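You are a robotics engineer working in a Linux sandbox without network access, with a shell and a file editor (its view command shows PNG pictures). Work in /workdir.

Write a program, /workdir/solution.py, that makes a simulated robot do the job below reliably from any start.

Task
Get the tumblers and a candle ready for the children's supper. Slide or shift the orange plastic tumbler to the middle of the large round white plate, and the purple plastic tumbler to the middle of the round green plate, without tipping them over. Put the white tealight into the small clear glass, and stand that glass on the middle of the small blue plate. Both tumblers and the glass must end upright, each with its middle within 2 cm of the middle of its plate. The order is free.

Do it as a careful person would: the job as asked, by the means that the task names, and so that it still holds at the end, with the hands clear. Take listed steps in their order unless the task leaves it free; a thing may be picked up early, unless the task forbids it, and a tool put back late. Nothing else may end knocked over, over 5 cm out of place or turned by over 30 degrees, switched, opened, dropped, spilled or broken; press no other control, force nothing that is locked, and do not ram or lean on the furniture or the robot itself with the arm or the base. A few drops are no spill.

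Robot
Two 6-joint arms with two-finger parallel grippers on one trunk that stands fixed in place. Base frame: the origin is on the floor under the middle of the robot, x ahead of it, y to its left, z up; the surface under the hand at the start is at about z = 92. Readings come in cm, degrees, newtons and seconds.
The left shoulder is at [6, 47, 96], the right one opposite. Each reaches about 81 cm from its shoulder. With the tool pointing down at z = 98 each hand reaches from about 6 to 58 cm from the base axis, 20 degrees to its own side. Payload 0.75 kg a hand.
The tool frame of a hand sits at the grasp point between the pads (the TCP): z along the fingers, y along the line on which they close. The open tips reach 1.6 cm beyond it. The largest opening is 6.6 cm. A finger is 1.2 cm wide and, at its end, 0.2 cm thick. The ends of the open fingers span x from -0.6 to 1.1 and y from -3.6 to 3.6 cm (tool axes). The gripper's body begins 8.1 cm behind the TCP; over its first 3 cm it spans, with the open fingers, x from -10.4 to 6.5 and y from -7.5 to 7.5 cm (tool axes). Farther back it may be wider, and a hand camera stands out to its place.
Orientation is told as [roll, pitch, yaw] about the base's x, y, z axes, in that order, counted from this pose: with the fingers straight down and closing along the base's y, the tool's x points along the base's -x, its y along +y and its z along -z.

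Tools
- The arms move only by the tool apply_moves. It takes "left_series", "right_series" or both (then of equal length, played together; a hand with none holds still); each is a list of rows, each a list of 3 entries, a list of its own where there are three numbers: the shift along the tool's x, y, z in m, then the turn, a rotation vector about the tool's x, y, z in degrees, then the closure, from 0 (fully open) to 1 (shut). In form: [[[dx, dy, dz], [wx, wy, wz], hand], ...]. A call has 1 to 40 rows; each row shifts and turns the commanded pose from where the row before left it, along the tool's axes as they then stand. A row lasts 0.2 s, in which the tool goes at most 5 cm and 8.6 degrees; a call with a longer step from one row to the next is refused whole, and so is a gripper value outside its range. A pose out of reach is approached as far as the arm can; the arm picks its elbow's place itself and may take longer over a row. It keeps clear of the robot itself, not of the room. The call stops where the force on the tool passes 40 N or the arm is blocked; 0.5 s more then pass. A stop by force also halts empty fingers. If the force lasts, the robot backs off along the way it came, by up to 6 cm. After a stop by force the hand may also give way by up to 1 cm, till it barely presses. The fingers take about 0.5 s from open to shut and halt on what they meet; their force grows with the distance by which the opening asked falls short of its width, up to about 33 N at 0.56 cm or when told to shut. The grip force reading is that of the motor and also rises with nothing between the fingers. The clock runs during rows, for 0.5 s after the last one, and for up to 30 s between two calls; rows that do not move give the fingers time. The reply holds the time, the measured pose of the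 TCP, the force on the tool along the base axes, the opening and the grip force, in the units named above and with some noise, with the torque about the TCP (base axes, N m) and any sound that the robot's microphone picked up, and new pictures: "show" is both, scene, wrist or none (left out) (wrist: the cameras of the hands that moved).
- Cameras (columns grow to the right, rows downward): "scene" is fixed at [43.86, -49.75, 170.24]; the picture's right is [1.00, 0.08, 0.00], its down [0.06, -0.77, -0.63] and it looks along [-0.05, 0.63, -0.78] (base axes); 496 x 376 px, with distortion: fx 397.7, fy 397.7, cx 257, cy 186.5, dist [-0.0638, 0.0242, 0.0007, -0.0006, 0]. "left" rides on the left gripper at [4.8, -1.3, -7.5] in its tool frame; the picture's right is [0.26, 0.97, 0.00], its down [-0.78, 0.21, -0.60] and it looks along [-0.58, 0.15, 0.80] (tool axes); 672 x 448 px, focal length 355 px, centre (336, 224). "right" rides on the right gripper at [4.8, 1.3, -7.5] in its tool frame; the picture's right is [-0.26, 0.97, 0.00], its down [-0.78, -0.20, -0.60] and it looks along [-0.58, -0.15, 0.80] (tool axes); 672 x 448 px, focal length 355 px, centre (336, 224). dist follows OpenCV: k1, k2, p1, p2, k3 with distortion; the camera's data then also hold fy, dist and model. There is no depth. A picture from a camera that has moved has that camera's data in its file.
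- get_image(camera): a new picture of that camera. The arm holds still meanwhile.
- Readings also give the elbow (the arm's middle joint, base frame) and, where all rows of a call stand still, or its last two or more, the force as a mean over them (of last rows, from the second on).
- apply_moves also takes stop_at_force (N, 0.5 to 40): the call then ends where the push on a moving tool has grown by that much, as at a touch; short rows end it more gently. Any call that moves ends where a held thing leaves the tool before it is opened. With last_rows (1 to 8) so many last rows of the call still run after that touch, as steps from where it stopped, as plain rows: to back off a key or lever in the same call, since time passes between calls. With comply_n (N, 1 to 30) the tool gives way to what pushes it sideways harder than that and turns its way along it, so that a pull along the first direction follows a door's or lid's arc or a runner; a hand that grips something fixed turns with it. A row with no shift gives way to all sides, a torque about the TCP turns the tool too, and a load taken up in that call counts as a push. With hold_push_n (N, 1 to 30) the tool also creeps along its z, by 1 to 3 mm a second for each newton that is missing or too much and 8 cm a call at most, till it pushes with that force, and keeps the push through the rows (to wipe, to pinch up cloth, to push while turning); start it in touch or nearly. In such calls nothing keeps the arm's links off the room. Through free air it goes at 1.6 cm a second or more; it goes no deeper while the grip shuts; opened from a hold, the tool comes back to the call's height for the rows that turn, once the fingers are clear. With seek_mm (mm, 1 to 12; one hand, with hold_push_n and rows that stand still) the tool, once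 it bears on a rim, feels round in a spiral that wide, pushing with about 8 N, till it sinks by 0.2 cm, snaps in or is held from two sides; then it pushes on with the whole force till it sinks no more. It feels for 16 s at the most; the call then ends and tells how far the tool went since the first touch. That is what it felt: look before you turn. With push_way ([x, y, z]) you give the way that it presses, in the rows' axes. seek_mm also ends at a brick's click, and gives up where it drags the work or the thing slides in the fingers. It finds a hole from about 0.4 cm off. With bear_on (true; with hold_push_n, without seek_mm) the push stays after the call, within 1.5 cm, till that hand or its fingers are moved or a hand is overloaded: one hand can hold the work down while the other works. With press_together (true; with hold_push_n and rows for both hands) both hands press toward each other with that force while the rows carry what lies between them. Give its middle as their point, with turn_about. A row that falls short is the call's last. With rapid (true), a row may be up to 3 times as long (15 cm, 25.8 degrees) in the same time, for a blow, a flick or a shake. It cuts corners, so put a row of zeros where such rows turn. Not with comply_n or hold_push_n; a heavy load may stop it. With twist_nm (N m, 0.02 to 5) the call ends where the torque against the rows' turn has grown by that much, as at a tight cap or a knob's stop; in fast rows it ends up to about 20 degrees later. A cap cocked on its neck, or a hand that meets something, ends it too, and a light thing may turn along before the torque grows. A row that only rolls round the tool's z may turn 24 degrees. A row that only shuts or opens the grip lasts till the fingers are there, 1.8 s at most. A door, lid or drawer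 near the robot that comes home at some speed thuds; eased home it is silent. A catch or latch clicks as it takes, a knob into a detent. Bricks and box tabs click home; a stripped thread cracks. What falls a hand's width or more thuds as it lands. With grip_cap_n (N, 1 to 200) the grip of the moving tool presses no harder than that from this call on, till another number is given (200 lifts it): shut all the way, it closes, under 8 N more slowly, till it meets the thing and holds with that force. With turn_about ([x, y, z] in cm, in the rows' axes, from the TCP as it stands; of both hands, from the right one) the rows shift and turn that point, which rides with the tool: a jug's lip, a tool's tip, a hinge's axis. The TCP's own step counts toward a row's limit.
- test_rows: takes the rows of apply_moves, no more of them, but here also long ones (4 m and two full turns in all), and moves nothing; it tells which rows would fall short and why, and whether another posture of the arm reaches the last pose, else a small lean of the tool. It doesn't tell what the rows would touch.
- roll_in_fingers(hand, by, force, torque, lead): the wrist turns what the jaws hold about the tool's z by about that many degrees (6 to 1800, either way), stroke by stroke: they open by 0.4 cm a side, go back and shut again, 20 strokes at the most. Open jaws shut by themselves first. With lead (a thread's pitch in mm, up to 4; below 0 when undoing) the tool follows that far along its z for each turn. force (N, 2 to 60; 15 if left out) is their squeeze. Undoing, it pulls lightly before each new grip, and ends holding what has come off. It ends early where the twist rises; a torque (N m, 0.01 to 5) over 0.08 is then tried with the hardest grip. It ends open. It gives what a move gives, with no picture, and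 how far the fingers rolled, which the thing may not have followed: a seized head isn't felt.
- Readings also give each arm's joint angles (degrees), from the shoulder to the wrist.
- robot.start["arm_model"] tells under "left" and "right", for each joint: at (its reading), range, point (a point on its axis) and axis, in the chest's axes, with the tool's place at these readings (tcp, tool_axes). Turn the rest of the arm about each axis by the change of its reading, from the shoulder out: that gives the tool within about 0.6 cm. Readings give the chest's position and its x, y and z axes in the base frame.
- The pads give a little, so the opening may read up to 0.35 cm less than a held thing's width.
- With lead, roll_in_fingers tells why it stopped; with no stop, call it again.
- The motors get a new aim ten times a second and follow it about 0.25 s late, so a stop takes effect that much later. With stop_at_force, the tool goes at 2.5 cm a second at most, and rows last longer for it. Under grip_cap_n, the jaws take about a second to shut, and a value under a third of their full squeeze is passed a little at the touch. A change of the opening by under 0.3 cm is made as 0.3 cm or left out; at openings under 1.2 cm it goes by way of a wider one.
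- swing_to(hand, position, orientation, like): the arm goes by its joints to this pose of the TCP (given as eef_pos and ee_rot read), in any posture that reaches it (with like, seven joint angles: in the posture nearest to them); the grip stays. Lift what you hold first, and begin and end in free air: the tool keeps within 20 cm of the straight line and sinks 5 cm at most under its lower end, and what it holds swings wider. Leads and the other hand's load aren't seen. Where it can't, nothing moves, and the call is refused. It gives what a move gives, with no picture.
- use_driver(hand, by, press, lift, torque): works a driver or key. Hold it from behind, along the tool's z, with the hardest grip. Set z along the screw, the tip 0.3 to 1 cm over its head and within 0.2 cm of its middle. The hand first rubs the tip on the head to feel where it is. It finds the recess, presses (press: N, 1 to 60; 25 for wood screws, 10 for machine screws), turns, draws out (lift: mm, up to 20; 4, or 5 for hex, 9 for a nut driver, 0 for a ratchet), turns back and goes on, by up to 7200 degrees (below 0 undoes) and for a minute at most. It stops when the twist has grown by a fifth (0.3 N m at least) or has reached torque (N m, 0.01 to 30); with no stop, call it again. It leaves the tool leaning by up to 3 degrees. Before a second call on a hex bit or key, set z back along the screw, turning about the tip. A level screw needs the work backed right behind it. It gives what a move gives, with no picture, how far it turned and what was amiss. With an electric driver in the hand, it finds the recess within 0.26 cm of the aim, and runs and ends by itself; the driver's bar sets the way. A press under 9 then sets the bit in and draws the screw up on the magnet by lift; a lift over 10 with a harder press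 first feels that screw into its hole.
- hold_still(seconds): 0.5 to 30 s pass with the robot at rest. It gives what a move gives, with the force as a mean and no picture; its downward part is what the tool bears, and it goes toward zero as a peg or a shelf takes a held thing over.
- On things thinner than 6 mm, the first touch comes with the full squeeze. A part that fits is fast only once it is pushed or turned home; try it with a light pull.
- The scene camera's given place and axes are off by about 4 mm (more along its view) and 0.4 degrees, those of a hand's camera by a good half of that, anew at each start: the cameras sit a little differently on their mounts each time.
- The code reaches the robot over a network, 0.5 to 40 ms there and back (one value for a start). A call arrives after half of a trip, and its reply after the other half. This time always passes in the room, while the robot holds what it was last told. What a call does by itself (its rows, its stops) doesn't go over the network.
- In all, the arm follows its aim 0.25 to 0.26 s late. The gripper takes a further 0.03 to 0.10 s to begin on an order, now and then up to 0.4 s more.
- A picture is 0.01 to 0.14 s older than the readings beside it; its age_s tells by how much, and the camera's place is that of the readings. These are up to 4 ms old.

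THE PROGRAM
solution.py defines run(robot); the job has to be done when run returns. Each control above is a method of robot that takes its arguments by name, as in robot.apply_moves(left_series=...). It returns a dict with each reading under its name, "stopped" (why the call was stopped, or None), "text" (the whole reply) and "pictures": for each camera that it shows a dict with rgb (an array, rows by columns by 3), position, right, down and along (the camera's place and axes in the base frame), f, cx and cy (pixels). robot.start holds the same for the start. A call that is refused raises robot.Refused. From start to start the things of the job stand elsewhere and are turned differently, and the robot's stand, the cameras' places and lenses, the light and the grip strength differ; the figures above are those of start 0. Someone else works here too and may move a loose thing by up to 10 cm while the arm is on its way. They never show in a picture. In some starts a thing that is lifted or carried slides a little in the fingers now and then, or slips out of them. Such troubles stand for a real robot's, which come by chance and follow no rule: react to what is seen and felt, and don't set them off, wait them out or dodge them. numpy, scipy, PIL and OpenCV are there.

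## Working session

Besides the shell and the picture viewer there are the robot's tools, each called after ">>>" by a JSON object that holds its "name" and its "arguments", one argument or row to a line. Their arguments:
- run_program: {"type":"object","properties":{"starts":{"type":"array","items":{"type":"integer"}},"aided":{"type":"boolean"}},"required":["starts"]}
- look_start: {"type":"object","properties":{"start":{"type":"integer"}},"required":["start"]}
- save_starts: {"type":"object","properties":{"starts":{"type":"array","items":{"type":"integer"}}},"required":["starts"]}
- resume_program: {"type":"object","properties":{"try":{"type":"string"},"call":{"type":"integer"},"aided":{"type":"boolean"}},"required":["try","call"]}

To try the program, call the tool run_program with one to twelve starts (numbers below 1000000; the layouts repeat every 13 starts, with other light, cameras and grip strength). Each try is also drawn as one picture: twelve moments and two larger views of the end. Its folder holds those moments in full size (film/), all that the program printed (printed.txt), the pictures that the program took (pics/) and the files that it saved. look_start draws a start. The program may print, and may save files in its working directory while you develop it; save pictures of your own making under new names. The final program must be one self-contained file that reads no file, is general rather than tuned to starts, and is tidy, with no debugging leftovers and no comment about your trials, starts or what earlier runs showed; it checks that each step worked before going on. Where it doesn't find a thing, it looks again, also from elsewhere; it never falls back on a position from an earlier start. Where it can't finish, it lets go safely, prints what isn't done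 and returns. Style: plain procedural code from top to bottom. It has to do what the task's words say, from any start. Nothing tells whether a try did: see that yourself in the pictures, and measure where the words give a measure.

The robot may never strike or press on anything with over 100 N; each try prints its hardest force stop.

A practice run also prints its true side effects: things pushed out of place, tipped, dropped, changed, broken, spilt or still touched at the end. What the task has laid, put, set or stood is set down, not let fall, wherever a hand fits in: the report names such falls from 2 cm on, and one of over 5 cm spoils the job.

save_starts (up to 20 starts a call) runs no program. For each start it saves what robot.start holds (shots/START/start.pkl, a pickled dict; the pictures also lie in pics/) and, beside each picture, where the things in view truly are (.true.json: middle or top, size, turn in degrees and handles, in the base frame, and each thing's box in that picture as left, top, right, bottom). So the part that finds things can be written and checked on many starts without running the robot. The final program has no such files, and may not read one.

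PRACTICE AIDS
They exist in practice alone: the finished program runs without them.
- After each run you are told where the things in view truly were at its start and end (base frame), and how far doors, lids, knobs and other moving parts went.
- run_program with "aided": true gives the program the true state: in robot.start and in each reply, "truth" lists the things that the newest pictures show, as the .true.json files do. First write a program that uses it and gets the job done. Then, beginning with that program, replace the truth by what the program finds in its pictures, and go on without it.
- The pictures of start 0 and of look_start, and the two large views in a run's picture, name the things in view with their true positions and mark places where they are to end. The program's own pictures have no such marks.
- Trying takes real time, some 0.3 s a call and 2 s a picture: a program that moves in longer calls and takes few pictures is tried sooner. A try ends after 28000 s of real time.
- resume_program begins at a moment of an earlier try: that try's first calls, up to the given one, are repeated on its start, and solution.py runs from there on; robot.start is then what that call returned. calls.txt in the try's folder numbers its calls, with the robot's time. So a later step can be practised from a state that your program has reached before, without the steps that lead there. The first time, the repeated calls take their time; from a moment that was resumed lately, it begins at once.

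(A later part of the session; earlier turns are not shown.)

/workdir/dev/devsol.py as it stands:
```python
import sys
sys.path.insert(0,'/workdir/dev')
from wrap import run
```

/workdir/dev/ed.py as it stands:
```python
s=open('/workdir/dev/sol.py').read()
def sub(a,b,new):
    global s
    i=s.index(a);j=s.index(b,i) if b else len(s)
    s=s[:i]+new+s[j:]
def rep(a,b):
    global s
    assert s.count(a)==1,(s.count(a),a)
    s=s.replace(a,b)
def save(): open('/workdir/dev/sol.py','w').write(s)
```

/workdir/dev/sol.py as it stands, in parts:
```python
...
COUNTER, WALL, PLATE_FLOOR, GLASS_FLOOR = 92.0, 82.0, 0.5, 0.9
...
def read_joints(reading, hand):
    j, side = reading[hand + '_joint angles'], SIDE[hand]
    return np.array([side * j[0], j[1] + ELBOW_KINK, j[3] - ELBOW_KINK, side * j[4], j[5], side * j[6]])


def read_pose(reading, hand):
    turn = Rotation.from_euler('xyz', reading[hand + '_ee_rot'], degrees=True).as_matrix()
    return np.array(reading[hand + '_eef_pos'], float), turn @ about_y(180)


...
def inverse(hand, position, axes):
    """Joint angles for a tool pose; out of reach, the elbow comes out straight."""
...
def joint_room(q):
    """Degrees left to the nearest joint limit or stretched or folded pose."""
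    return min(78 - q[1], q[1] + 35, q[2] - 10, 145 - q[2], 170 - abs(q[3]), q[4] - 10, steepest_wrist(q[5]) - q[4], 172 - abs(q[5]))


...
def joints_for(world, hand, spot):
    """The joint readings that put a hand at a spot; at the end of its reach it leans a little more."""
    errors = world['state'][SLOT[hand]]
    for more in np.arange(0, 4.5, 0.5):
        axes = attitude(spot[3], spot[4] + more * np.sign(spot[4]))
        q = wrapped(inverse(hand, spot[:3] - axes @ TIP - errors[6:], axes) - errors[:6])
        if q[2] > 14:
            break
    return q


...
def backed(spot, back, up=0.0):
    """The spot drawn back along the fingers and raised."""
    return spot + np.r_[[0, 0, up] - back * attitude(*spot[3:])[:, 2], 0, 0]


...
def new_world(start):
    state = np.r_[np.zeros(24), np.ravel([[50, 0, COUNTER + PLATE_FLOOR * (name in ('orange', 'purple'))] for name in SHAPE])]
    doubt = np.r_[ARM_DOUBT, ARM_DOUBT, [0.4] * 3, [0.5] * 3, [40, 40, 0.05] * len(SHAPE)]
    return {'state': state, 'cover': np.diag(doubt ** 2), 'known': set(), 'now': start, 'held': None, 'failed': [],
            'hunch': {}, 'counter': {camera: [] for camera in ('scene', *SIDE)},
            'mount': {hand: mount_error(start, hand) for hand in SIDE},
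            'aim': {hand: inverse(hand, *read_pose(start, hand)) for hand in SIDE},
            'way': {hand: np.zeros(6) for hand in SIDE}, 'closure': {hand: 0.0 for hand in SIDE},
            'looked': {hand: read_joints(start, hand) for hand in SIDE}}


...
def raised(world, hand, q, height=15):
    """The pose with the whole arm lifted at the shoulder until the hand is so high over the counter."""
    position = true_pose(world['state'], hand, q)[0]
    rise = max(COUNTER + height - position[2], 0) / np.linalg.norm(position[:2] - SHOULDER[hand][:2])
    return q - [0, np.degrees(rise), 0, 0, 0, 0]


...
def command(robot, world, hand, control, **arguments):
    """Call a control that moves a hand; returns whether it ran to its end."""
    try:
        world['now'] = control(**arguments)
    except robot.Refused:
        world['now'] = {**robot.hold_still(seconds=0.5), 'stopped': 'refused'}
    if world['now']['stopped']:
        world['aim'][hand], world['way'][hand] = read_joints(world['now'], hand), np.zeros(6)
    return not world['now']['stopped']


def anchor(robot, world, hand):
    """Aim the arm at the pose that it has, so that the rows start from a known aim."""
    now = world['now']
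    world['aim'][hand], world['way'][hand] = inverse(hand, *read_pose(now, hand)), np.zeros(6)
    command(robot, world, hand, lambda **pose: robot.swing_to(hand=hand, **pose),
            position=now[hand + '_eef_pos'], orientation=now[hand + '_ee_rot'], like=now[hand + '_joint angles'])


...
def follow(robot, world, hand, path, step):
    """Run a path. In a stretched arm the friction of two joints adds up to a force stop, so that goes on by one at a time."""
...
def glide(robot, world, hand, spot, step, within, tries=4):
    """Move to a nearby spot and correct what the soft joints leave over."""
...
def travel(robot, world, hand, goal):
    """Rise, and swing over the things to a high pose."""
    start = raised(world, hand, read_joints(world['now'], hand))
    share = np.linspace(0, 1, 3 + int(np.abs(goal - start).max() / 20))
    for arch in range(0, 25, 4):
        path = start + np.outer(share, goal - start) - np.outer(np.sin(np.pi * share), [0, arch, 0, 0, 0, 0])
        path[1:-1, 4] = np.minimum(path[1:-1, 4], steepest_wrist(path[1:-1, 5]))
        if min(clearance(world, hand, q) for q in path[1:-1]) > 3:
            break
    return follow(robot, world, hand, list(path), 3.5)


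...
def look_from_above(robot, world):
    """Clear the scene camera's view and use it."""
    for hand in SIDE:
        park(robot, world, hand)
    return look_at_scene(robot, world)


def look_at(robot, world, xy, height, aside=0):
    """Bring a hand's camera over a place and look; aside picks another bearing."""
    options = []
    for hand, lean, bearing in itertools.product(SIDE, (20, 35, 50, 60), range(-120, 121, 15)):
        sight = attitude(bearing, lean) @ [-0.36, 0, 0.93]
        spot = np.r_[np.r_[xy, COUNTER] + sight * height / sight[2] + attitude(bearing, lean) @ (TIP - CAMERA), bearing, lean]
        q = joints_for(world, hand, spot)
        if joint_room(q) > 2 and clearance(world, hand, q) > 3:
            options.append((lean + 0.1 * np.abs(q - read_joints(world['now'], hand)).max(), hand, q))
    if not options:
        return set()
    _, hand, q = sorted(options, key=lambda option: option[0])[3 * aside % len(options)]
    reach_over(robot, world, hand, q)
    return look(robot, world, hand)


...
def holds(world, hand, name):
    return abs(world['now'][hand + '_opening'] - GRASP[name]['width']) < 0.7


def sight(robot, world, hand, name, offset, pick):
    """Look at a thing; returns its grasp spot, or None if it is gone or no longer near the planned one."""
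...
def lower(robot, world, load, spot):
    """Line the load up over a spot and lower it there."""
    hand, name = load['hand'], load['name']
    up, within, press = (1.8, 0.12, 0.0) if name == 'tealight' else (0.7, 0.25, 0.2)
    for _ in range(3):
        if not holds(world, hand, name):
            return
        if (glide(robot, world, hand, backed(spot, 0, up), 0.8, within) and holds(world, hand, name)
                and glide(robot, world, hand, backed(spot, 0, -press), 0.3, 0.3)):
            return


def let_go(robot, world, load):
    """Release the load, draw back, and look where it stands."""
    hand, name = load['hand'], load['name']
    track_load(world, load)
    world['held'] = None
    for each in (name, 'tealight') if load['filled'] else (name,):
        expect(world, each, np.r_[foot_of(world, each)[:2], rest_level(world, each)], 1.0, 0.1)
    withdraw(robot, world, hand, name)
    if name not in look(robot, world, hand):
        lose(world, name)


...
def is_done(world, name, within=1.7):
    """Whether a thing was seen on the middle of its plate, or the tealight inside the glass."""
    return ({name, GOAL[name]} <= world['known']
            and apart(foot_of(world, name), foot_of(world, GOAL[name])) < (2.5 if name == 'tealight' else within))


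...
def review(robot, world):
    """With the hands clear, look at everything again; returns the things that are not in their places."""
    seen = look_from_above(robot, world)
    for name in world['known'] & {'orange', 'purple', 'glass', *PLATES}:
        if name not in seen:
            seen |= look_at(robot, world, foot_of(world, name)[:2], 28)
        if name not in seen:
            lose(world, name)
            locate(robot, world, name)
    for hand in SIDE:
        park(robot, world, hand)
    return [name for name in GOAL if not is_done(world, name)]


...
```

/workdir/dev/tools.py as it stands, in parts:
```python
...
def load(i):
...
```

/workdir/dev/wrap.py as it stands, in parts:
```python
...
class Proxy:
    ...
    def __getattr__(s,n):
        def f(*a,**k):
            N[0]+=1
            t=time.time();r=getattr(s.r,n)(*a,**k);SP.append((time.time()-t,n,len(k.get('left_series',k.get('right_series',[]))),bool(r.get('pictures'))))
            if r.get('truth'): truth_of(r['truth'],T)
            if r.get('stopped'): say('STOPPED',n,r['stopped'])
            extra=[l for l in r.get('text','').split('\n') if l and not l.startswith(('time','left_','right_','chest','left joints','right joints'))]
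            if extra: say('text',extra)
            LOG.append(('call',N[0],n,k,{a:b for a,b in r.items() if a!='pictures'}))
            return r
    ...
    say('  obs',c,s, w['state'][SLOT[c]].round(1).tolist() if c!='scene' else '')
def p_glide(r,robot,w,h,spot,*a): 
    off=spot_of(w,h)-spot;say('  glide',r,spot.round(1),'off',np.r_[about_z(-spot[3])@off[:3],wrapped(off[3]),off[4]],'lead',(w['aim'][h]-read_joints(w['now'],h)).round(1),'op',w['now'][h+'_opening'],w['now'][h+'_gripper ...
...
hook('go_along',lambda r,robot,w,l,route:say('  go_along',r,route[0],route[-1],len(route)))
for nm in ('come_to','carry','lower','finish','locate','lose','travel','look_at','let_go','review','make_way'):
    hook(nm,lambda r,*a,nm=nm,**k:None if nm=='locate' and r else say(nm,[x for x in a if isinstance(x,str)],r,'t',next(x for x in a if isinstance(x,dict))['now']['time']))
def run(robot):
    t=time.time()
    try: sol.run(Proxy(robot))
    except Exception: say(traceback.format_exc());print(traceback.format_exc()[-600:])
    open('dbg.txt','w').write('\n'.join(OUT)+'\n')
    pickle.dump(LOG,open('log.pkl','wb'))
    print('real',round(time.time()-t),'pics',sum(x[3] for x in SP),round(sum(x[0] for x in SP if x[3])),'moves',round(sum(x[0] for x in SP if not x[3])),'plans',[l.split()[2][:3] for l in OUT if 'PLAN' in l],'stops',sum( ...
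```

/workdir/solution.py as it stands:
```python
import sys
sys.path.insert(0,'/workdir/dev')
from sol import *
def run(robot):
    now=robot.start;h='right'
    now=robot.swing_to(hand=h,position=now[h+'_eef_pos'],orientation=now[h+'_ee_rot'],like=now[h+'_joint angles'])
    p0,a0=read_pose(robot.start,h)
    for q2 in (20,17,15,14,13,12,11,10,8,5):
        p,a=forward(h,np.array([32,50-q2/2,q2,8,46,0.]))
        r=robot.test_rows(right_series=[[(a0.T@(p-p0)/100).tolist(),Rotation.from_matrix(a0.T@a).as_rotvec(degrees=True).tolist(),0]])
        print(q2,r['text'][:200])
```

>>> {"name": "resume_program", "arguments": {
  "try": "014_start2",
  "call": 2,
  "aided": true
}}

```text
start 2: the program ran to its end; ended at 4 s after 11 calls; force stops 0; side effects: none; picture: runs/015_start2/film.png
truly, at the start (base frame, cm): orange beaker middle [42.0, 17.3, 96.8], turned -90.0 degrees; plate5 top [42.0, 21.8, 92.5], turned -90.0 degrees; purple beaker middle [42.0, -18.9, 96.8], turned -90.0 degrees; tealight middle [27.9, -5.0, 92.7], turned -108.0 degrees; juice glass middle [45.7, 4.4, 96.0], turned 108.0 degrees; side plate4 top [68.9, -5.3, 92.5], turned -80.0 degrees; green plate middle [42.0, -22.2, 93.1], turned -90.0 degrees; dinner plate middle [42.0, 21.8, 93.1], turned -90.0 degrees; blue beaker middle [64.0, 19.8, 96.3], turned -90.0 degrees
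truly, at the end (base frame, cm): orange beaker middle [42.0, 17.3, 96.8], turned -90.0 degrees; plate5 top [42.0, 21.8, 92.5], turned -90.0 degrees; purple beaker middle [42.0, -18.9, 96.8], turned -90.0 degrees; tealight middle [27.9, -5.0, 92.7], turned -108.0 degrees; juice glass middle [45.7, 4.4, 96.0], turned 108.0 degrees; side plate4 top [68.9, -5.3, 92.5], turned -80.0 degrees; green plate middle [42.0, -22.2, 93.1], turned -90.0 degrees; dinner plate middle [42.0, 21.8, 93.1], turned -90.0 degrees; blue beaker middle [64.0, 19.8, 96.3], turned -90.0 degrees
20 every row is in reach
17 every row is in reach
15 every row is in reach
14 every row is in reach
13 every row is in reach
12 every row is in reach
11 every row is in reach
10 every row is in reach
8 every row is in reach
5 every row is in reach
```

```bash
cd /workdir/dev; cat > aims.py <<'E'
import sys,glob,pickle
from sol import *
np.set_printoptions(suppress=True,precision=1,linewidth=220)
L=pickle.load(open(glob.glob('/workdir/runs/'+sys.argv[1]+'*/log.pkl')[0],'rb'));a,b=map(int,sys.argv[2:4]);P={}
for e in L:
    if e[0]!='call': continue
    _,n,f,k,r=e
    if f=='swing_to': P[k['hand']]=read_pose({k['hand']+'_eef_pos':k['position'],k['hand']+'_ee_rot':k['orientation']},k['hand'])
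    if f=='apply_moves':
        h='left' if 'left_series' in k else 'right';p,A=P[h];lo=999
        for s,t,c in k[h+'_series']:
            p=p+A@np.array(s)*100;A=A@Rotation.from_rotvec(t,degrees=True).as_matrix();lo=min(lo,inverse(h,p,A)[2])
        P[h]=(p,A);q=read_joints(r,h)
        if a<=n<=b:
            rp,rA=read_pose(r,h)
            print(n,h[0],'aim',inverse(h,p,A),f'min {lo:.1f}','read',q,'lead',inverse(h,p,A)-q,'dpos',p-rp,'drot',Rotation.from_matrix(A@rA.T).as_rotvec(degrees=True))
        if r['stopped']: P[h]=read_pose(r,h)
E
python aims.py 014_start2 92 112; python aims.py 014_start10 90 101
```

```text
92 r aim [ 50.6  39.7  58.4  11.9  33.3 161.3] min 58.4 read [ 50.6  43.   59.1  11.5  33.6 161.7] lead [ 0.  -3.3 -0.7  0.4 -0.3 -0.4] dpos [-0.   0.1  4.4] drot [ 3.5 -2.8  0.2]
93 r aim [ 50.6  38.5  59.6  12.5  32.2 160.6] min 59.3 read [ 50.6  41.8  59.6  12.4  32.6 160.6] lead [-0.  -3.4  0.   0.1 -0.4 -0. ] dpos [-0.1 -0.2  3.8] drot [ 2.9 -2.4 -0.1]
94 r aim [ 45.5  42.9  53.2  11.1  35.6 161.9] min 53.2 read [ 45.7  43.4  54.9  11.3  35.1 161.5] lead [-0.2 -0.5 -1.7 -0.2  0.5  0.4] dpos [0.4 0.1 1.7] drot [ 1.3 -1.2 -0.4]
95 r aim [ 41.1  48.8  44.7  10.2  39.1 163.4] min 44.7 read [ 41.3  49.8  45.2  10.1  39.5 163.4] lead [-0.2 -1.  -0.5  0.1 -0.4 -0. ] dpos [ 0.3 -0.   1.7] drot [ 1.3 -1.5 -0.2]
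96 r aim [ 36.9  54.7  34.    9.1  43.4 164.9] min 34.0 read [ 37.1  55.8  34.6   9.   43.7 164.8] lead [-0.2 -1.1 -0.6  0.1 -0.3  0.1] dpos [ 0.2 -0.1  1.7] drot [ 1.3 -1.5 -0.2]
97 r aim [ 33.2  65.1  14.8   7.6  51.1 167.5] min 14.8 read [ 33.3  65.3  17.    7.5  50.5 167.3] lead [-0.1 -0.2 -2.2  0.1  0.6  0.2] dpos [0.2 0.  1.8] drot [ 1.2 -1.5 -0.1]
98 r aim [ 31.9  66.4  13.9   8.4  47.2 167.1] min 13.9 read [ 31.9  67.3  15.1   8.4  47.3 166.8] lead [ 0.  -1.  -1.1  0.  -0.1  0.3] dpos [0.1 0.1 2.1] drot [ 1.4 -1.9 -0.2]
99 r aim [ 31.9  66.4  13.9   8.4  47.2 167.1] min 13.9 read [ 31.9  67.3  15.1   8.4  47.2 166.8] lead [ 0.  -1.  -1.1  0.  -0.   0.3] dpos [0.  0.1 2.1] drot [ 1.3 -1.7 -0.1]
100 r aim [ 32.4  70.7  10.    7.6  48.1 167.6] min 10.0 read [ 32.2  72.   10.3   7.6  48.7 167.6] lead [ 0.2 -1.3 -0.2 -0.  -0.6 -0. ] dpos [-0.   0.3  2. ] drot [ 1.1 -1.9  0.2]
101 r aim [ 32.3  68.1  15.3   8.5  43.8 166.3] min 10.9 read [ 32.3  69.9  16.    8.4  42.9 166.8] lead [ 0.  -1.8 -0.7  0.1  0.9 -0.5] dpos [-0.2  0.   2.5] drot [ 0.6 -1.6  0.5]
102 r aim [ 32.   70.4  13.    8.   46.5 166.1] min 13.0 read [ 32.2  70.5  14.2   8.4  45.1 166.3] lead [-0.2 -0.1 -1.2 -0.4  1.4 -0.2] dpos [ 0.1 -0.3  0.7] drot [-0.5 -0.5  0.2]
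103 r aim [ 31.9  70.7  14.3   7.7  46.4 166.6] min 13.9 read [ 32.1  70.   15.2   8.3  45.1 166.2] lead [-0.2  0.7 -0.9 -0.6  1.3  0.4] dpos [ 0.1 -0.4 -0.6] drot [-0.9  0.7 -0.3]
104 r aim [ 31.9  70.7  14.3   7.7  46.4 166.6] min 14.3 read [ 32.1  69.7  15.7   8.3  44.8 166.1] lead [-0.2  1.  -1.4 -0.6  1.6  0.5] dpos [ 0.1 -0.4 -0.7] drot [-0.8  0.8 -0.3]
105 r aim [ 31.1  50.8  41.   10.6  37.9 163.2] min 14.3 read [ 30.9  51.6  46.8  13.9  31.5 159.6] lead [ 0.2 -0.9 -5.8 -3.3  6.4  3.6] dpos [ 0.  -0.   3.8] drot [-0.3 -0.3 -0.4]
106 r aim [ 31.7  50.3  37.    7.3  42.2 166.8] min 37.0 read [ 31.2  50.1  45.6   9.9  34.4 163.9] lead [ 0.5  0.2 -8.6 -2.6  7.8  2.9] dpos [0.1 0.4 4.4] drot [-0.  -0.7 -0.2]
107 r aim [ 31.7  50.3  37.    7.3  42.2 166.8] min 37.0 read [ 31.3  50.1  45.5   9.8  34.5 163.9] lead [ 0.4  0.2 -8.5 -2.5  7.7  2.9] dpos [0.1 0.4 4.4] drot [ 0.  -0.6 -0.2]
108 r aim [ -3.8 -23.8  85.5  -2.5  97.3 166.8] min 40.0 read [-12.  -27.8  94.5   3.   90.5 160. ] lead [ 8.2  4.  -9.  -5.5  6.8  6.8] dpos [0.3 1.1 3.1] drot [-2.1  2.  -0.5]
110 r aim [ 32.2  39.8  44.5  13.8  51.  158.4] min 44.5 read [ 31.7  36.2  54.4  16.5  43.6 154.9] lead [ 0.5  3.5 -9.8 -2.7  7.4  3.5] dpos [0.6 0.9 1.8] drot [-1.   1.1 -0. ]
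111 r aim [ 32.2  39.8  44.5  13.8  51.  158.4] min 44.5 read [ 31.7  36.6  54.1  16.6  43.6 154.7] lead [ 0.5  3.1 -9.5 -2.8  7.4  3.7] dpos [0.5 0.8 1.8] drot [-1.   1.2 -0.1]
112 r aim [ -3.7 -22.3  85.5  -3.1  97.3 158.4] min 48.6 read [ -9.6 -26.1  95.1   1.3  89.7 153.5] lead [ 5.9  3.8 -9.6 -4.4  7.6  4.9] dpos [0.2 0.7 3.4] drot [-2.1  2.  -0.5]
90 r aim [  36.2   66.5   12.5  -12.1   53.7 -156.1] min 12.5 read [  36.3   65.4   17.6  -12.2   51.5 -155.3] lead [-0.1  1.1 -5.1  0.1  2.2 -0.8] dpos [0.4 0.  1.9] drot [ 0.7 -1.6  0. ]
91 r aim [  36.2   66.5   12.5  -12.1   53.7 -156.1] min 12.5 read [  36.3   65.6   17.4  -12.2   51.5 -155.3] lead [-0.1  0.9 -4.9  0.1  2.2 -0.8] dpos [ 0.3 -0.   1.9] drot [ 0.6 -1.6 -0. ]
92 r aim [  36.1   69.8   10.4  -12.6   51.4 -155.4] min 10.4 read [  36.2   69.6   13.6  -12.4   50.4 -155.2] lead [-0.1  0.2 -3.1 -0.2  1.  -0.2] dpos [ 0.4 -0.1  1.9] drot [ 0.9 -1.8 -0.2]
93 r aim [  36.    70.4   11.8  -12.1   52.4 -155.4] min 11.3 read [  36.2   69.5   14.9  -12.5   50.  -155.3] lead [-0.2  0.9 -3.1  0.4  2.4 -0.1] dpos [ 0.1 -0.2  0.6] drot [ 0.3  0.3 -0.5]
94 r aim [  36.    70.4   11.8  -12.1   52.4 -155.4] min 11.8 read [  36.1   69.9   15.4  -12.4   50.5 -155. ] lead [-0.1  0.5 -3.6  0.3  1.9 -0.4] dpos [ 0.2 -0.1  1.6] drot [ 0.7 -1.1 -0.2]
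95 r aim [  37.6   51.4   36.3  -15.2   45.5 -150.8] min 11.8 read [  37.4   54.    37.3  -15.3   44.9 -150.6] lead [ 0.2 -2.6 -1.   0.1  0.6 -0.2] dpos [-0.2  0.1  3.8] drot [ 1.8 -2.5  0.2]
96 r aim [  37.6   51.4   36.3  -15.2   45.5 -150.8] min 36.3 read [  37.4   53.9   37.7  -15.4   44.8 -150.5] lead [ 0.2 -2.5 -1.4  0.2  0.7 -0.3] dpos [-0.2  0.1  3.8] drot [ 1.9 -2.6  0.3]
97 r aim [  -4.   -26.5   88.6    0.5   93.3 -150.8] min 36.3 read [  -3.2  -26.4   89.4   -0.1   92.5 -150.6] lead [-0.8 -0.1 -0.8  0.6  0.8 -0.2] dpos [-0.2 -0.1  0.4] drot [ 0.4 -0.2 -0.3]
99 r aim [  34.3   31.5   54.1   -2.5   43.8 -169.3] min 54.1 read [  33.9   31.2   56.8   -2.5   43.2 -169.4] lead [ 0.4  0.3 -2.7  0.   0.6  0.1] dpos [0.2 0.6 1.6] drot [ 1.  -1.5  0.3]
100 r aim [  34.3   31.5   54.1   -2.5   43.8 -169.3] min 54.1 read [  34.    31.3   56.6   -2.4   43.1 -169.4] lead [ 0.3  0.2 -2.5 -0.1  0.7  0.1] dpos [0.2 0.5 1.6] drot [ 1.  -1.4  0.2]
101 r aim [  -3.9  -25.2   88.4    0.2   93.3 -169.3] min 54.1 read [  -3.6  -24.8   89.4    0.3   92.2 -169.6] lead [-0.3 -0.4 -1.  -0.1  1.1  0.3] dpos [-0.4 -0.1  0.5] drot [ 0.  -0.4 -0.6]
```

```bash
cd /workdir/dev; cat > ed4.py <<'E'
from ed import *
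rep("q[2] - 10, 145","q[2] - 12.5, 145")
rep("        if q[2] > 14:","        if q[2] > 16.5:")
rep("'hunch': {}, ","'adrift': set(), 'hunch': {}, ")
rep('''    if world['now']['stopped']:
        world['aim']''','''    if 'out of reach' in world['now']['text']:
        world['adrift'].add(hand)
    if world['now']['stopped']:
        world['aim']''')
rep('''    now = world['now']
    world['aim'][hand], world['way']''','''    now = world['now']
    world['adrift'].discard(hand)
    world['aim'][hand], world['way']''')
rep('''    start = raised(world, hand, read_joints(world['now'], hand))
''','''    start = raised(world, hand, read_joints(world['now'], hand))
    if hand in world['adrift'] and follow(robot, world, hand, [start], 3.5):
        anchor(robot, world, hand)
''')
rep("np.r_[xy, COUNTER] + sight * height / sight[2]","np.r_[xy, COUNTER + 4] + sight * (height - 4) / sight[2]")
sub("    up, within, press =","def let_go",'''    up, within, press = (1.8, 0.12, 0.0) if name == 'tealight' else (1.0, 0.25, 0.3)
    down = backed(spot, 0, -press)
    for _ in range(3):
        if not holds(world, hand, name):
            return
        if (glide(robot, world, hand, backed(spot, 0, up), 0.8, within) and holds(world, hand, name)
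                and follow(robot, world, hand, [joints_for(world, hand, down)], 0.3) and glide(robot, world, hand, down, 0.3, 0.55, 2)):
            return


''')
rep('''    seen = look_from_above(robot, world)
    for name in''','''    seen = look_from_above(robot, world)
    if 'tealight' in seen and is_done(world, 'tealight'):
        seen.add('glass')
    for name in''')
save()
s=open('wrap.py').read()
s=s.replace("if l and not l.startswith(('time',","if l and not l.startswith(('time','stops so far','taken',")
s=s.replace("def p_glide(r,robot,w,h,spot,*a):","def p_glide(r,robot,w,h,spot,*a,**k):")
s=s.replace("'review','make_way')","'review','make_way','anchor')")
s=s.replace("'look_at',sum(","'reach',sum('out of reach' in l for l in OUT),'look_at',sum(")
open('wrap.py','w').write(s)
E
python ed4.py; cd ..; cp dev/devsol.py solution.py
```

```text
(no output)
```

>>> {"name": "run_program", "arguments": {
  "starts": [5,12,15,13,16,14],
  "aided": true
}}

```text
start 5: the program ran to its end; ended at 204 s after 132 calls; force stops 0; side effects: none; picture: runs/016_start5/film.png
truly, at the start (base frame, cm): orange beaker middle [42.0, 28.3, 96.8], turned -90.0 degrees; plate5 top [42.0, 32.8, 92.5], turned -90.0 degrees; purple beaker middle [42.0, -7.9, 96.8], turned -90.0 degrees; tealight middle [27.1, 8.2, 92.7], turned 72.0 degrees; juice glass middle [44.4, 13.2, 96.0], turned -101.0 degrees; side plate4 top [66.1, 14.5, 92.5], turned 8.0 degrees; dinner plate middle [42.0, 32.8, 93.1], turned -90.0 degrees; gas hob front left knob middle [35.5, 46.5, 94.0], turned to 0.0 degrees (shut 0.0, open 160.0); thermostat minus button middle [29.5, -70.7, 95.2], slid to -0.0 (shut 0.0, open 0.2); room thermostat middle [28.6, -73.2, 96.8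], turned -152.0 degrees; thermostat plus button middle [26.0, -72.6, 95.2], slid to -0.0 (shut 0.0, open 0.2); gas hob back left knob middle [47.2, 46.5, 94.0], turned to 0.0 degrees (shut 0.0, open 160.0); black filling valve middle [44.0, -73.4, 97.0], turned to 0.0 degrees (shut 0.0, open 90.0); blue filling valve middle [55.0, -75.4, 113.0], turned to 0.0 degrees (shut 0.0, open 90.0); blue beaker middle [64.0, 30.8, 96.3], turned -90.0 degrees; gas hob back right knob middle [58.8, 46.5, 94.0], turned to 0.0 degrees (shut 0.0, open 160.0)
truly, at the end (base frame, cm): orange beaker middle [42.3, 32.9, 96.8], turned -91.0 degrees; plate5 top [42.0, 32.8, 92.5], turned -90.0 degrees; purple beaker middle [42.0, -11.3, 96.8], turned -90.0 degrees; dirty plate top [42.0, -11.2, 92.5], turned -90.0 degrees; tealight middle [66.1, 14.4, 94.1], turned 83.0 degrees; juice glass middle [66.2, 14.3, 96.5], turned -90.0 degrees; side plate4 top [66.1, 14.5, 92.5], turned 8.0 degrees; gas hob front left knob middle [35.5, 46.5, 94.0], turned to 0.0 degrees (shut 0.0, open 160.0); thermostat minus button middle [29.5, -70.7, 95.2], slid to -0.0 (shut 0.0, open 0.2); gas hob back left knob middle [47.2, 46.5, 94.0], turned to 0.0 degrees (shut 0.0, open 160.0); room thermostat middle [28.6, -73.2, 96.8], turned -152.0 degrees; thermostat plus button middle [26.0, -72.6, 95.2], slid to -0.0 (shut 0.0, open 0.2); dinner plate middle [42.0, 32.8, 93.1], turned -90.0 degrees; black filling valve middle [44.0, -73.4, 97.0], turned to 0.0 degrees (shut 0.0, open 90.0); blue filling valve middle [55.0, -75.4, 113.0], turned to 0.0 degrees (shut 0.0, open 90.0); gas hob back right knob middle [58.8, 46.5, 94.0], turned to 0.0 degrees (shut 0.0, open 160.0)
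truly, parts that move: gas hob front left knob turns from 0 (shut) to 160 (open) degrees: 0 at the start, 0 to 0 on the way, 0 at the end; thermostat minus button slides from 0 (shut) to 2 (open) mm: -0 at the start, -0 to -0 on the way, -0 at the end; thermostat plus button slides from 0 (shut) to 2 (open) mm: -0 at the start, -0 to -0 on the way, -0 at the end; gas hob back left knob turns from 0 (shut) to 160 (open) degrees: 0 at the start, 0 to 0 on the way, 0 at the end; black filling valve turns from 0 (shut) to 90 (open) degrees: 0 at the start, 0 to 0 on the way, 0 at the end; blue filling valve turns from 0 (shut) to 90 (open) degrees: 0 at the start, 0 to 0 on the way, 0 at the end; gas hob back right knob turns from 0 (shut) to 160 (open) degrees: 0 at the start, 0 to 0 on the way, 0 at the end; washing machine soap drawer slides from 0 (shut) to 180 (open) mm: 0 at the start, 0 to 0 on the way, 0 at the end
real 673 pics 37 96 moves 545 plans ['ora', 'pur', 'tea', 'gla', 'gla'] stops 0 slid 1 lose 0 reach 0 look_at 0

start 12: the program ran to its end; ended at 207 s after 116 calls; force stops 0; side effects: none; picture: runs/016_start12/film.png
truly, at the start (base frame, cm): orange beaker middle [41.9, 2.5, 96.8], turned -90.0 degrees; plate5 top [41.9, 7.0, 92.5], turned -90.0 degrees; purple beaker middle [41.9, -33.7, 96.8], turned -90.0 degrees; tealight middle [33.9, -8.8, 92.7], turned 25.0 degrees; juice glass middle [32.3, -16.5, 96.0], turned -177.0 degrees; side plate4 top [66.5, -17.2, 92.5], turned -163.0 degrees; green plate middle [41.9, -37.0, 93.1], turned -90.0 degrees; gas hob front left knob middle [40.5, 31.5, 94.0], turned to 0.0 degrees (shut 0.0, open 160.0); gas hob back right knob middle [63.8, 31.5, 94.0], turned to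 0.0 degrees (shut 0.0, open 160.0); dinner plate middle [41.9, 7.0, 93.1], turned -90.0 degrees
truly, at the end (base frame, cm): orange beaker middle [41.9, 6.9, 96.8], turned -88.0 degrees; plate5 top [41.9, 7.0, 92.5], turned -90.0 degrees; purple beaker middle [42.1, -37.0, 96.8], turned -90.0 degrees; dirty plate top [41.9, -37.0, 92.5], turned -90.0 degrees; tealight middle [66.5, -16.9, 94.1], turned 36.0 degrees; juice glass middle [66.7, -17.1, 96.5], turned -171.0 degrees; side plate4 top [66.5, -17.2, 92.5], turned -163.0 degrees; green plate middle [41.9, -37.0, 93.1], turned -90.0 degrees; gas hob front left knob middle [40.5, 31.5, 94.0], turned to 0.0 degrees (shut 0.0, open 160.0); gas hob back left knob middle [52.2, 31.5, 94.0], turned to 0.0 degrees (shut 0.0, open 160.0)
truly, parts that move: gas hob front left knob turns from 0 (shut) to 160 (open) degrees: 0 at the start, 0 to 0 on the way, 0 at the end; gas hob back right knob turns from 0 (shut) to 160 (open) degrees: 0 at the start, 0 to 0 on the way, 0 at the end; oven mode dial turns from 0 (shut) to 240 (open) degrees: 0 at the start, 0 to 0 on the way, 0 at the end; gas hob front right knob turns from 0 (shut) to 160 (open) degrees: 0 at the start, 0 to 0 on the way, 0 at the end; gas hob back left knob turns from 0 (shut) to 160 (open) degrees: 0 at the start, 0 to 0 on the way, 0 at the end; oven temperature dial turns from 0 (shut) to 250 (open) degrees: 0 at the start, 0 to 0 on the way, 0 at the end; left middle socket switch turns from -7 (shut) to 7 (open) degrees: -7 at the start, -7 to -7 on the way, -7 at the end; right middle socket switch turns from -7 (shut) to 7 (open) degrees: -7 at the start, -7 to -7 on the way, -7 at the end
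real 667 pics 34 87 moves 548 plans ['ora', 'ora', 'pur', 'tea', 'gla', 'gla'] stops 0 slid 1 lose 0 reach 0 look_at 0

start 15: the program ran to its end; ended at 184 s after 102 calls; force stops 0; side effects: none; picture: runs/016_start15/film.png
truly, at the start (base frame, cm): orange beaker middle [42.0, 17.3, 96.8], turned -90.0 degrees; plate5 top [42.0, 21.8, 92.5], turned -90.0 degrees; purple beaker middle [42.0, -18.9, 96.8], turned -90.0 degrees; dirty plate top [42.0, -22.2, 92.5], turned -90.0 degrees; tealight middle [27.9, -5.0, 92.7], turned -108.0 degrees; juice glass middle [45.7, 4.4, 96.0], turned 108.0 degrees; side plate4 top [68.9, -5.3, 92.5], turned -80.0 degrees; thermostat minus button middle [29.5, -65.7, 95.2], slid to -0.0 (shut 0.0, open 0.2); room thermostat middle [28.6, -68.2, 96.8], turned -152.0 degrees; thermostat plus button middle [26.0, -67.6, 95.2], slid to -0.0 (shut 0.0, open 0.2); dinner plate middle [42.0, 21.8, 93.1], turned -90.0 degrees; green plate middle [42.0, -22.2, 93.1], turned -90.0 degrees; blue beaker middle [64.0, 19.8, 96.3], turned -90.0 degrees
truly, at the end (base frame, cm): orange beaker middle [42.3, 21.9, 96.8], turned -91.0 degrees; plate5 top [42.0, 21.8, 92.5], turned -90.0 degrees; purple beaker middle [42.2, -22.2, 96.8], turned -90.0 degrees; dirty plate top [42.0, -22.2, 92.5], turned -90.0 degrees; tealight middle [68.5, -5.4, 94.1], turned -126.0 degrees; juice glass middle [68.7, -5.6, 96.5], turned 89.0 degrees; side plate4 top [68.9, -5.3, 92.5], turned -80.0 degrees; gas hob front left knob middle [35.5, 51.5, 94.0], turned to 0.0 degrees (shut 0.0, open 160.0); thermostat minus button middle [29.5, -65.7, 95.2], slid to -0.0 (shut 0.0, open 0.2); room thermostat middle [28.6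, -68.2, 96.8], turned -152.0 degrees; gas hob back left knob middle [47.2, 51.5, 94.0], turned to 0.0 degrees (shut 0.0, open 160.0); green plate middle [42.0, -22.2, 93.1], turned -90.0 degrees; oven temperature dial middle [21.8, 59.0, 81.2], turned to 0.0 degrees (shut 0.0, open 250.0); dinner plate middle [42.0, 21.8, 93.1], turned -90.0 degrees; gas hob back right knob middle [58.8, 51.5, 94.0], turned to 0.0 degrees (shut 0.0, open 160.0)
truly, parts that move: thermostat minus button slides from 0 (shut) to 2 (open) mm: -0 at the start, -0 to -0 on the way, -0 at the end; thermostat plus button slides from 0 (shut) to 2 (open) mm: -0 at the start, -0 to -0 on the way, -0 at the end; gas hob front left knob turns from 0 (shut) to 160 (open) degrees: 0 at the start, 0 to 0 on the way, 0 at the end; gas hob back left knob turns from 0 (shut) to 160 (open) degrees: 0 at the start, 0 to 0 on the way, 0 at the end; oven temperature dial turns from 0 (shut) to 250 (open) degrees: 0 at the start, 0 to 0 on the way, 0 at the end; gas hob back right knob turns from 0 (shut) to 160 (open) degrees: 0 at the start, 0 to 0 on the way, 0 at the end; gas hob front right knob turns from 0 (shut) to 160 (open) degrees: 0 at the start, 0 to 0 on the way, 0 at the end; black filling valve turns from 0 (shut) to 90 (open) degrees: 0 at the start, 0 to 0 on the way, 0 at the end
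real 570 pics 30 69 moves 471 plans ['ora', 'pur', 'tea', 'gla'] stops 0 slid 0 lose 0 reach 0 look_at 0

start 13: the program ran to its end; ended at 213 s after 124 calls; force stops 0; side effects: none; picture: runs/016_start13/film.png
truly, at the start (base frame, cm): orange beaker middle [43.9, 22.5, 96.8], turned -90.0 degrees; plate5 top [43.9, 27.0, 92.5], turned -90.0 degrees; purple beaker middle [43.9, -13.7, 96.8], turned -90.0 degrees; dirty plate top [43.9, -17.0, 92.5], turned -90.0 degrees; tealight middle [41.4, 9.6, 92.7], turned 168.0 degrees; juice glass middle [42.0, -2.2, 96.0], turned -76.0 degrees; side plate4 top [65.2, 3.1, 92.5], turned -86.0 degrees; thermostat minus button middle [34.5, -65.7, 95.2], slid to -0.0 (shut 0.0, open 0.2); room thermostat middle [33.6, -68.2, 96.8], turned -152.0 degrees; thermostat plus button middle [31.0, -67.6, 95.2], slid to -0.0 (shut 0.0, open 0.2); dinner plate middle [43.9, 27.0, 93.1], turned -90.0 degrees; black filling valve middle [49.0, -68.4, 97.0], turned to 0.0 degrees (shut 0.0, open 90.0); blue filling valve middle [60.0, -70.4, 113.0], turned to 0.0 degrees (shut 0.0, open 90.0); green plate middle [43.9, -17.0, 93.1], turned -90.0 degrees
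truly, at the end (base frame, cm): orange beaker middle [44.1, 26.9, 96.8], turned -80.0 degrees; purple beaker middle [44.3, -17.0, 96.8], turned -91.0 degrees; dirty plate top [43.9, -17.0, 92.5], turned -90.0 degrees; tealight middle [65.2, 2.8, 94.1], turned 176.0 degrees; juice glass middle [65.1, 3.0, 96.5], turned -66.0 degrees; side plate4 top [65.2, 3.1, 92.5], turned -86.0 degrees; room thermostat middle [33.6, -68.2, 96.8], turned -152.0 degrees; gas hob back left knob middle [52.2, 51.5, 94.0], turned to 0.0 degrees (shut 0.0, open 160.0); black filling valve middle [49.0, -68.4, 97.0], turned to 0.0 degrees (shut 0.0, open 90.0); dinner plate middle [43.9, 27.0, 93.1], turned -90.0 degrees; blue filling valve middle [60.0, -70.4, 113.0], turned to 0.0 degrees (shut 0.0, open 90.0); gas hob back right knob middle [63.8, 51.5, 94.0], turned to 0.0 degrees (shut 0.0, open 160.0); green plate middle [43.9, -17.0, 93.1], turned -90.0 degrees
truly, parts that move: thermostat minus button slides from 0 (shut) to 2 (open) mm: -0 at the start, -0 to -0 on the way, -0 at the end; thermostat plus button slides from 0 (shut) to 2 (open) mm: -0 at the start, -0 to -0 on the way, -0 at the end; black filling valve turns from 0 (shut) to 90 (open) degrees: 0 at the start, 0 to 0 on the way, 0 at the end; blue filling valve turns from 0 (shut) to 90 (open) degrees: 0 at the start, 0 to 0 on the way, 0 at the end; gas hob back left knob turns from 0 (shut) to 160 (open) degrees: 0 at the start, 0 to 0 on the way, 0 at the end; oven temperature dial turns from 0 (shut) to 250 (open) degrees: 0 at the start, 0 to 0 on the way, 0 at the end; gas hob front left knob turns from 0 (shut) to 160 (open) degrees: 0 at the start, 0 to 0 on the way, 0 at the end; gas hob back right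 knob turns from 0 (shut) to 160 (open) degrees: 0 at the start, 0 to 0 on the way, 0 at the end
real 657 pics 39 95 moves 527 plans ['ora', 'ora', 'pur', 'tea', 'gla'] stops 0 slid 0 lose 1 reach 0 look_at 4

start 16: the program ran to its end; ended at 187 s after 108 calls; force stops 0; side effects: none; picture: runs/016_start16/film.png
truly, at the start (base frame, cm): orange beaker middle [42.0, 10.2, 96.8], turned -90.0 degrees; purple beaker middle [42.0, -26.0, 96.8], turned -90.0 degrees; dirty plate top [42.0, -29.3, 92.5], turned -90.0 degrees; tealight middle [29.9, -12.9, 92.7], turned 6.0 degrees; juice glass middle [45.5, -12.4, 96.0], turned -38.0 degrees; side plate4 top [65.9, -6.9, 92.5], turned -14.0 degrees; gas hob front left knob middle [35.5, 46.5, 94.0], turned to 0.0 degrees (shut 0.0, open 160.0); gas hob back left knob middle [47.2, 46.5, 94.0], turned to 0.0 degrees (shut 0.0, open 160.0); green plate middle [42.0, -29.3, 93.1], turned -90.0 degrees; gas hob back right knob middle [58.8, 46.5, 94.0], turned to 0.0 degrees (shut 0.0, open 160.0); dinner plate middle [42.0, 14.7, 93.1], turned -90.0 degrees
truly, at the end (base frame, cm): orange beaker middle [42.2, 14.8, 96.8], turned -90.0 degrees; plate5 top [42.0, 14.7, 92.5], turned -90.0 degrees; purple beaker middle [42.3, -29.5, 96.8], turned -91.0 degrees; dirty plate top [42.0, -29.3, 92.5], turned -90.0 degrees; juice glass middle [66.3, -7.0, 96.5], turned -37.0 degrees; side plate4 top [65.9, -6.9, 92.5], turned -14.0 degrees; gas hob front left knob middle [35.5, 46.5, 94.0], turned to 0.0 degrees (shut 0.0, open 160.0); gas hob back left knob middle [47.2, 46.5, 94.0], turned to 0.0 degrees (shut 0.0, open 160.0); room thermostat middle [28.6, -73.2, 96.8], turned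 -152.0 degrees; green plate middle [42.0, -29.3, 93.1], turned -90.0 degrees; black filling valve middle [44.0, -73.4, 97.0], turned to 0.0 degrees (shut 0.0, open 90.0); blue filling valve middle [55.0, -75.4, 113.0], turned to 0.0 degrees (shut 0.0, open 90.0); gas hob back right knob middle [58.8, 46.5, 94.0], turned to 0.0 degrees (shut 0.0, open 160.0)
truly, parts that move: gas hob front left knob turns from 0 (shut) to 160 (open) degrees: 0 at the start, 0 to 0 on the way, 0 at the end; gas hob back left knob turns from 0 (shut) to 160 (open) degrees: 0 at the start, 0 to 0 on the way, 0 at the end; gas hob back right knob turns from 0 (shut) to 160 (open) degrees: 0 at the start, 0 to 0 on the way, 0 at the end; blue filling valve turns from 0 (shut) to 90 (open) degrees: 0 at the start, 0 to 0 on the way, 0 at the end; black filling valve turns from 0 (shut) to 90 (open) degrees: 0 at the start, 0 to 0 on the way, 0 at the end; gas hob front right knob turns from 0 (shut) to 160 (open) degrees: 0 at the start, 0 to 0 on the way, 0 at the end
real 595 pics 33 79 moves 488 plans ['ora', 'pur', 'tea', 'gla'] stops 0 slid 0 lose 0 reach 0 look_at 2

start 14: the program ran to its end; ended at 225 s after 130 calls; force stops 0; side effects: none; picture: runs/016_start14/film.png
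truly, at the start (base frame, cm): orange beaker middle [42.0, -0.3, 96.8], turned -90.0 degrees; plate5 top [42.0, 4.2, 92.5], turned -90.0 degrees; purple beaker middle [42.0, -36.5, 96.8], turned -90.0 degrees; dirty plate top [42.0, -39.8, 92.5], turned -90.0 degrees; tealight middle [39.6, -11.9, 92.7], turned -14.0 degrees; juice glass middle [30.2, -22.1, 96.0], turned 80.0 degrees; side plate4 top [66.6, -24.1, 92.5], turned -148.0 degrees; gas hob front left knob middle [35.5, 41.5, 94.0], turned to 0.0 degrees (shut 0.0, open 160.0); gas hob back left knob middle [47.2, 41.5, 94.0], turned to 0.0 degrees (shut 0.0, open 160.0); green plate middle [42.0, -39.8, 93.1], turned -90.0 degrees; gas hob back right knob middle [58.8, 41.5, 94.0], turned to 0.0 degrees (shut 0.0, open 160.0); oven temperature dial middle [21.8, 49.0, 81.2], turned to 0.0 degrees (shut 0.0, open 250.0); washing machine start button middle [27.1, -22.1, 76.7], slid to -0.0 (shut 0.0, open 0.2); washing machine power button middle [27.1, -17.1, 76.7], slid to -0.0 (shut 0.0, open 0.2)
truly, at the end (base frame, cm): orange beaker middle [42.0, 4.4, 96.8], turned -90.0 degrees; plate5 top [42.0, 4.2, 92.5], turned -90.0 degrees; purple beaker middle [42.5, -40.0, 96.8], turned -90.0 degrees; dirty plate top [42.0, -39.8, 92.5], turned -90.0 degrees; juice glass middle [66.9, -24.2, 96.5], turned 75.0 degrees; side plate4 top [66.6, -24.1, 92.5], turned -148.0 degrees; gas hob front left knob middle [35.5, 41.5, 94.0], turned to 0.0 degrees (shut 0.0, open 160.0); green plate middle [42.0, -39.8, 93.1], turned -90.0 degrees; gas hob back left knob middle [47.2, 41.5, 94.0], turned to 0.0 degrees (shut 0.0, open 160.0); gas hob back right knob middle [58.8, 41.5, 94.0], turned to 0.0 degrees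 (shut 0.0, open 160.0); oven temperature dial middle [21.8, 49.0, 81.2], turned to 0.0 degrees (shut 0.0, open 250.0)
truly, parts that move: gas hob front left knob turns from 0 (shut) to 160 (open) degrees: 0 at the start, 0 to 0 on the way, 0 at the end; gas hob back left knob turns from 0 (shut) to 160 (open) degrees: 0 at the start, 0 to 0 on the way, 0 at the end; gas hob back right knob turns from 0 (shut) to 160 (open) degrees: 0 at the start, 0 to 0 on the way, 0 at the end; oven temperature dial turns from 0 (shut) to 250 (open) degrees: 0 at the start, 0 to 0 on the way, 0 at the end; washing machine start button slides from 0 (shut) to 2 (open) mm: -0 at the start, -0 to -0 on the way, -0 at the end; washing machine power button slides from 0 (shut) to 2 (open) mm: -0 at the start, -0 to -0 on the way, -0 at the end; washing machine program dial turns from 0 (shut) to 315 (open) degrees: 0 at the start, 0 to 0 on the way, 0 at the end; washing machine soap drawer slides from 0 (shut) to 180 (open) mm: 0 at the start, 0 to 0 on the way, 0 at the end
real 759 pics 38 95 moves 628 plans ['ora', 'ora', 'pur', 'tea', 'gla', 'gla'] stops 0 slid 1 lose 1 reach 0 look_at 0
```

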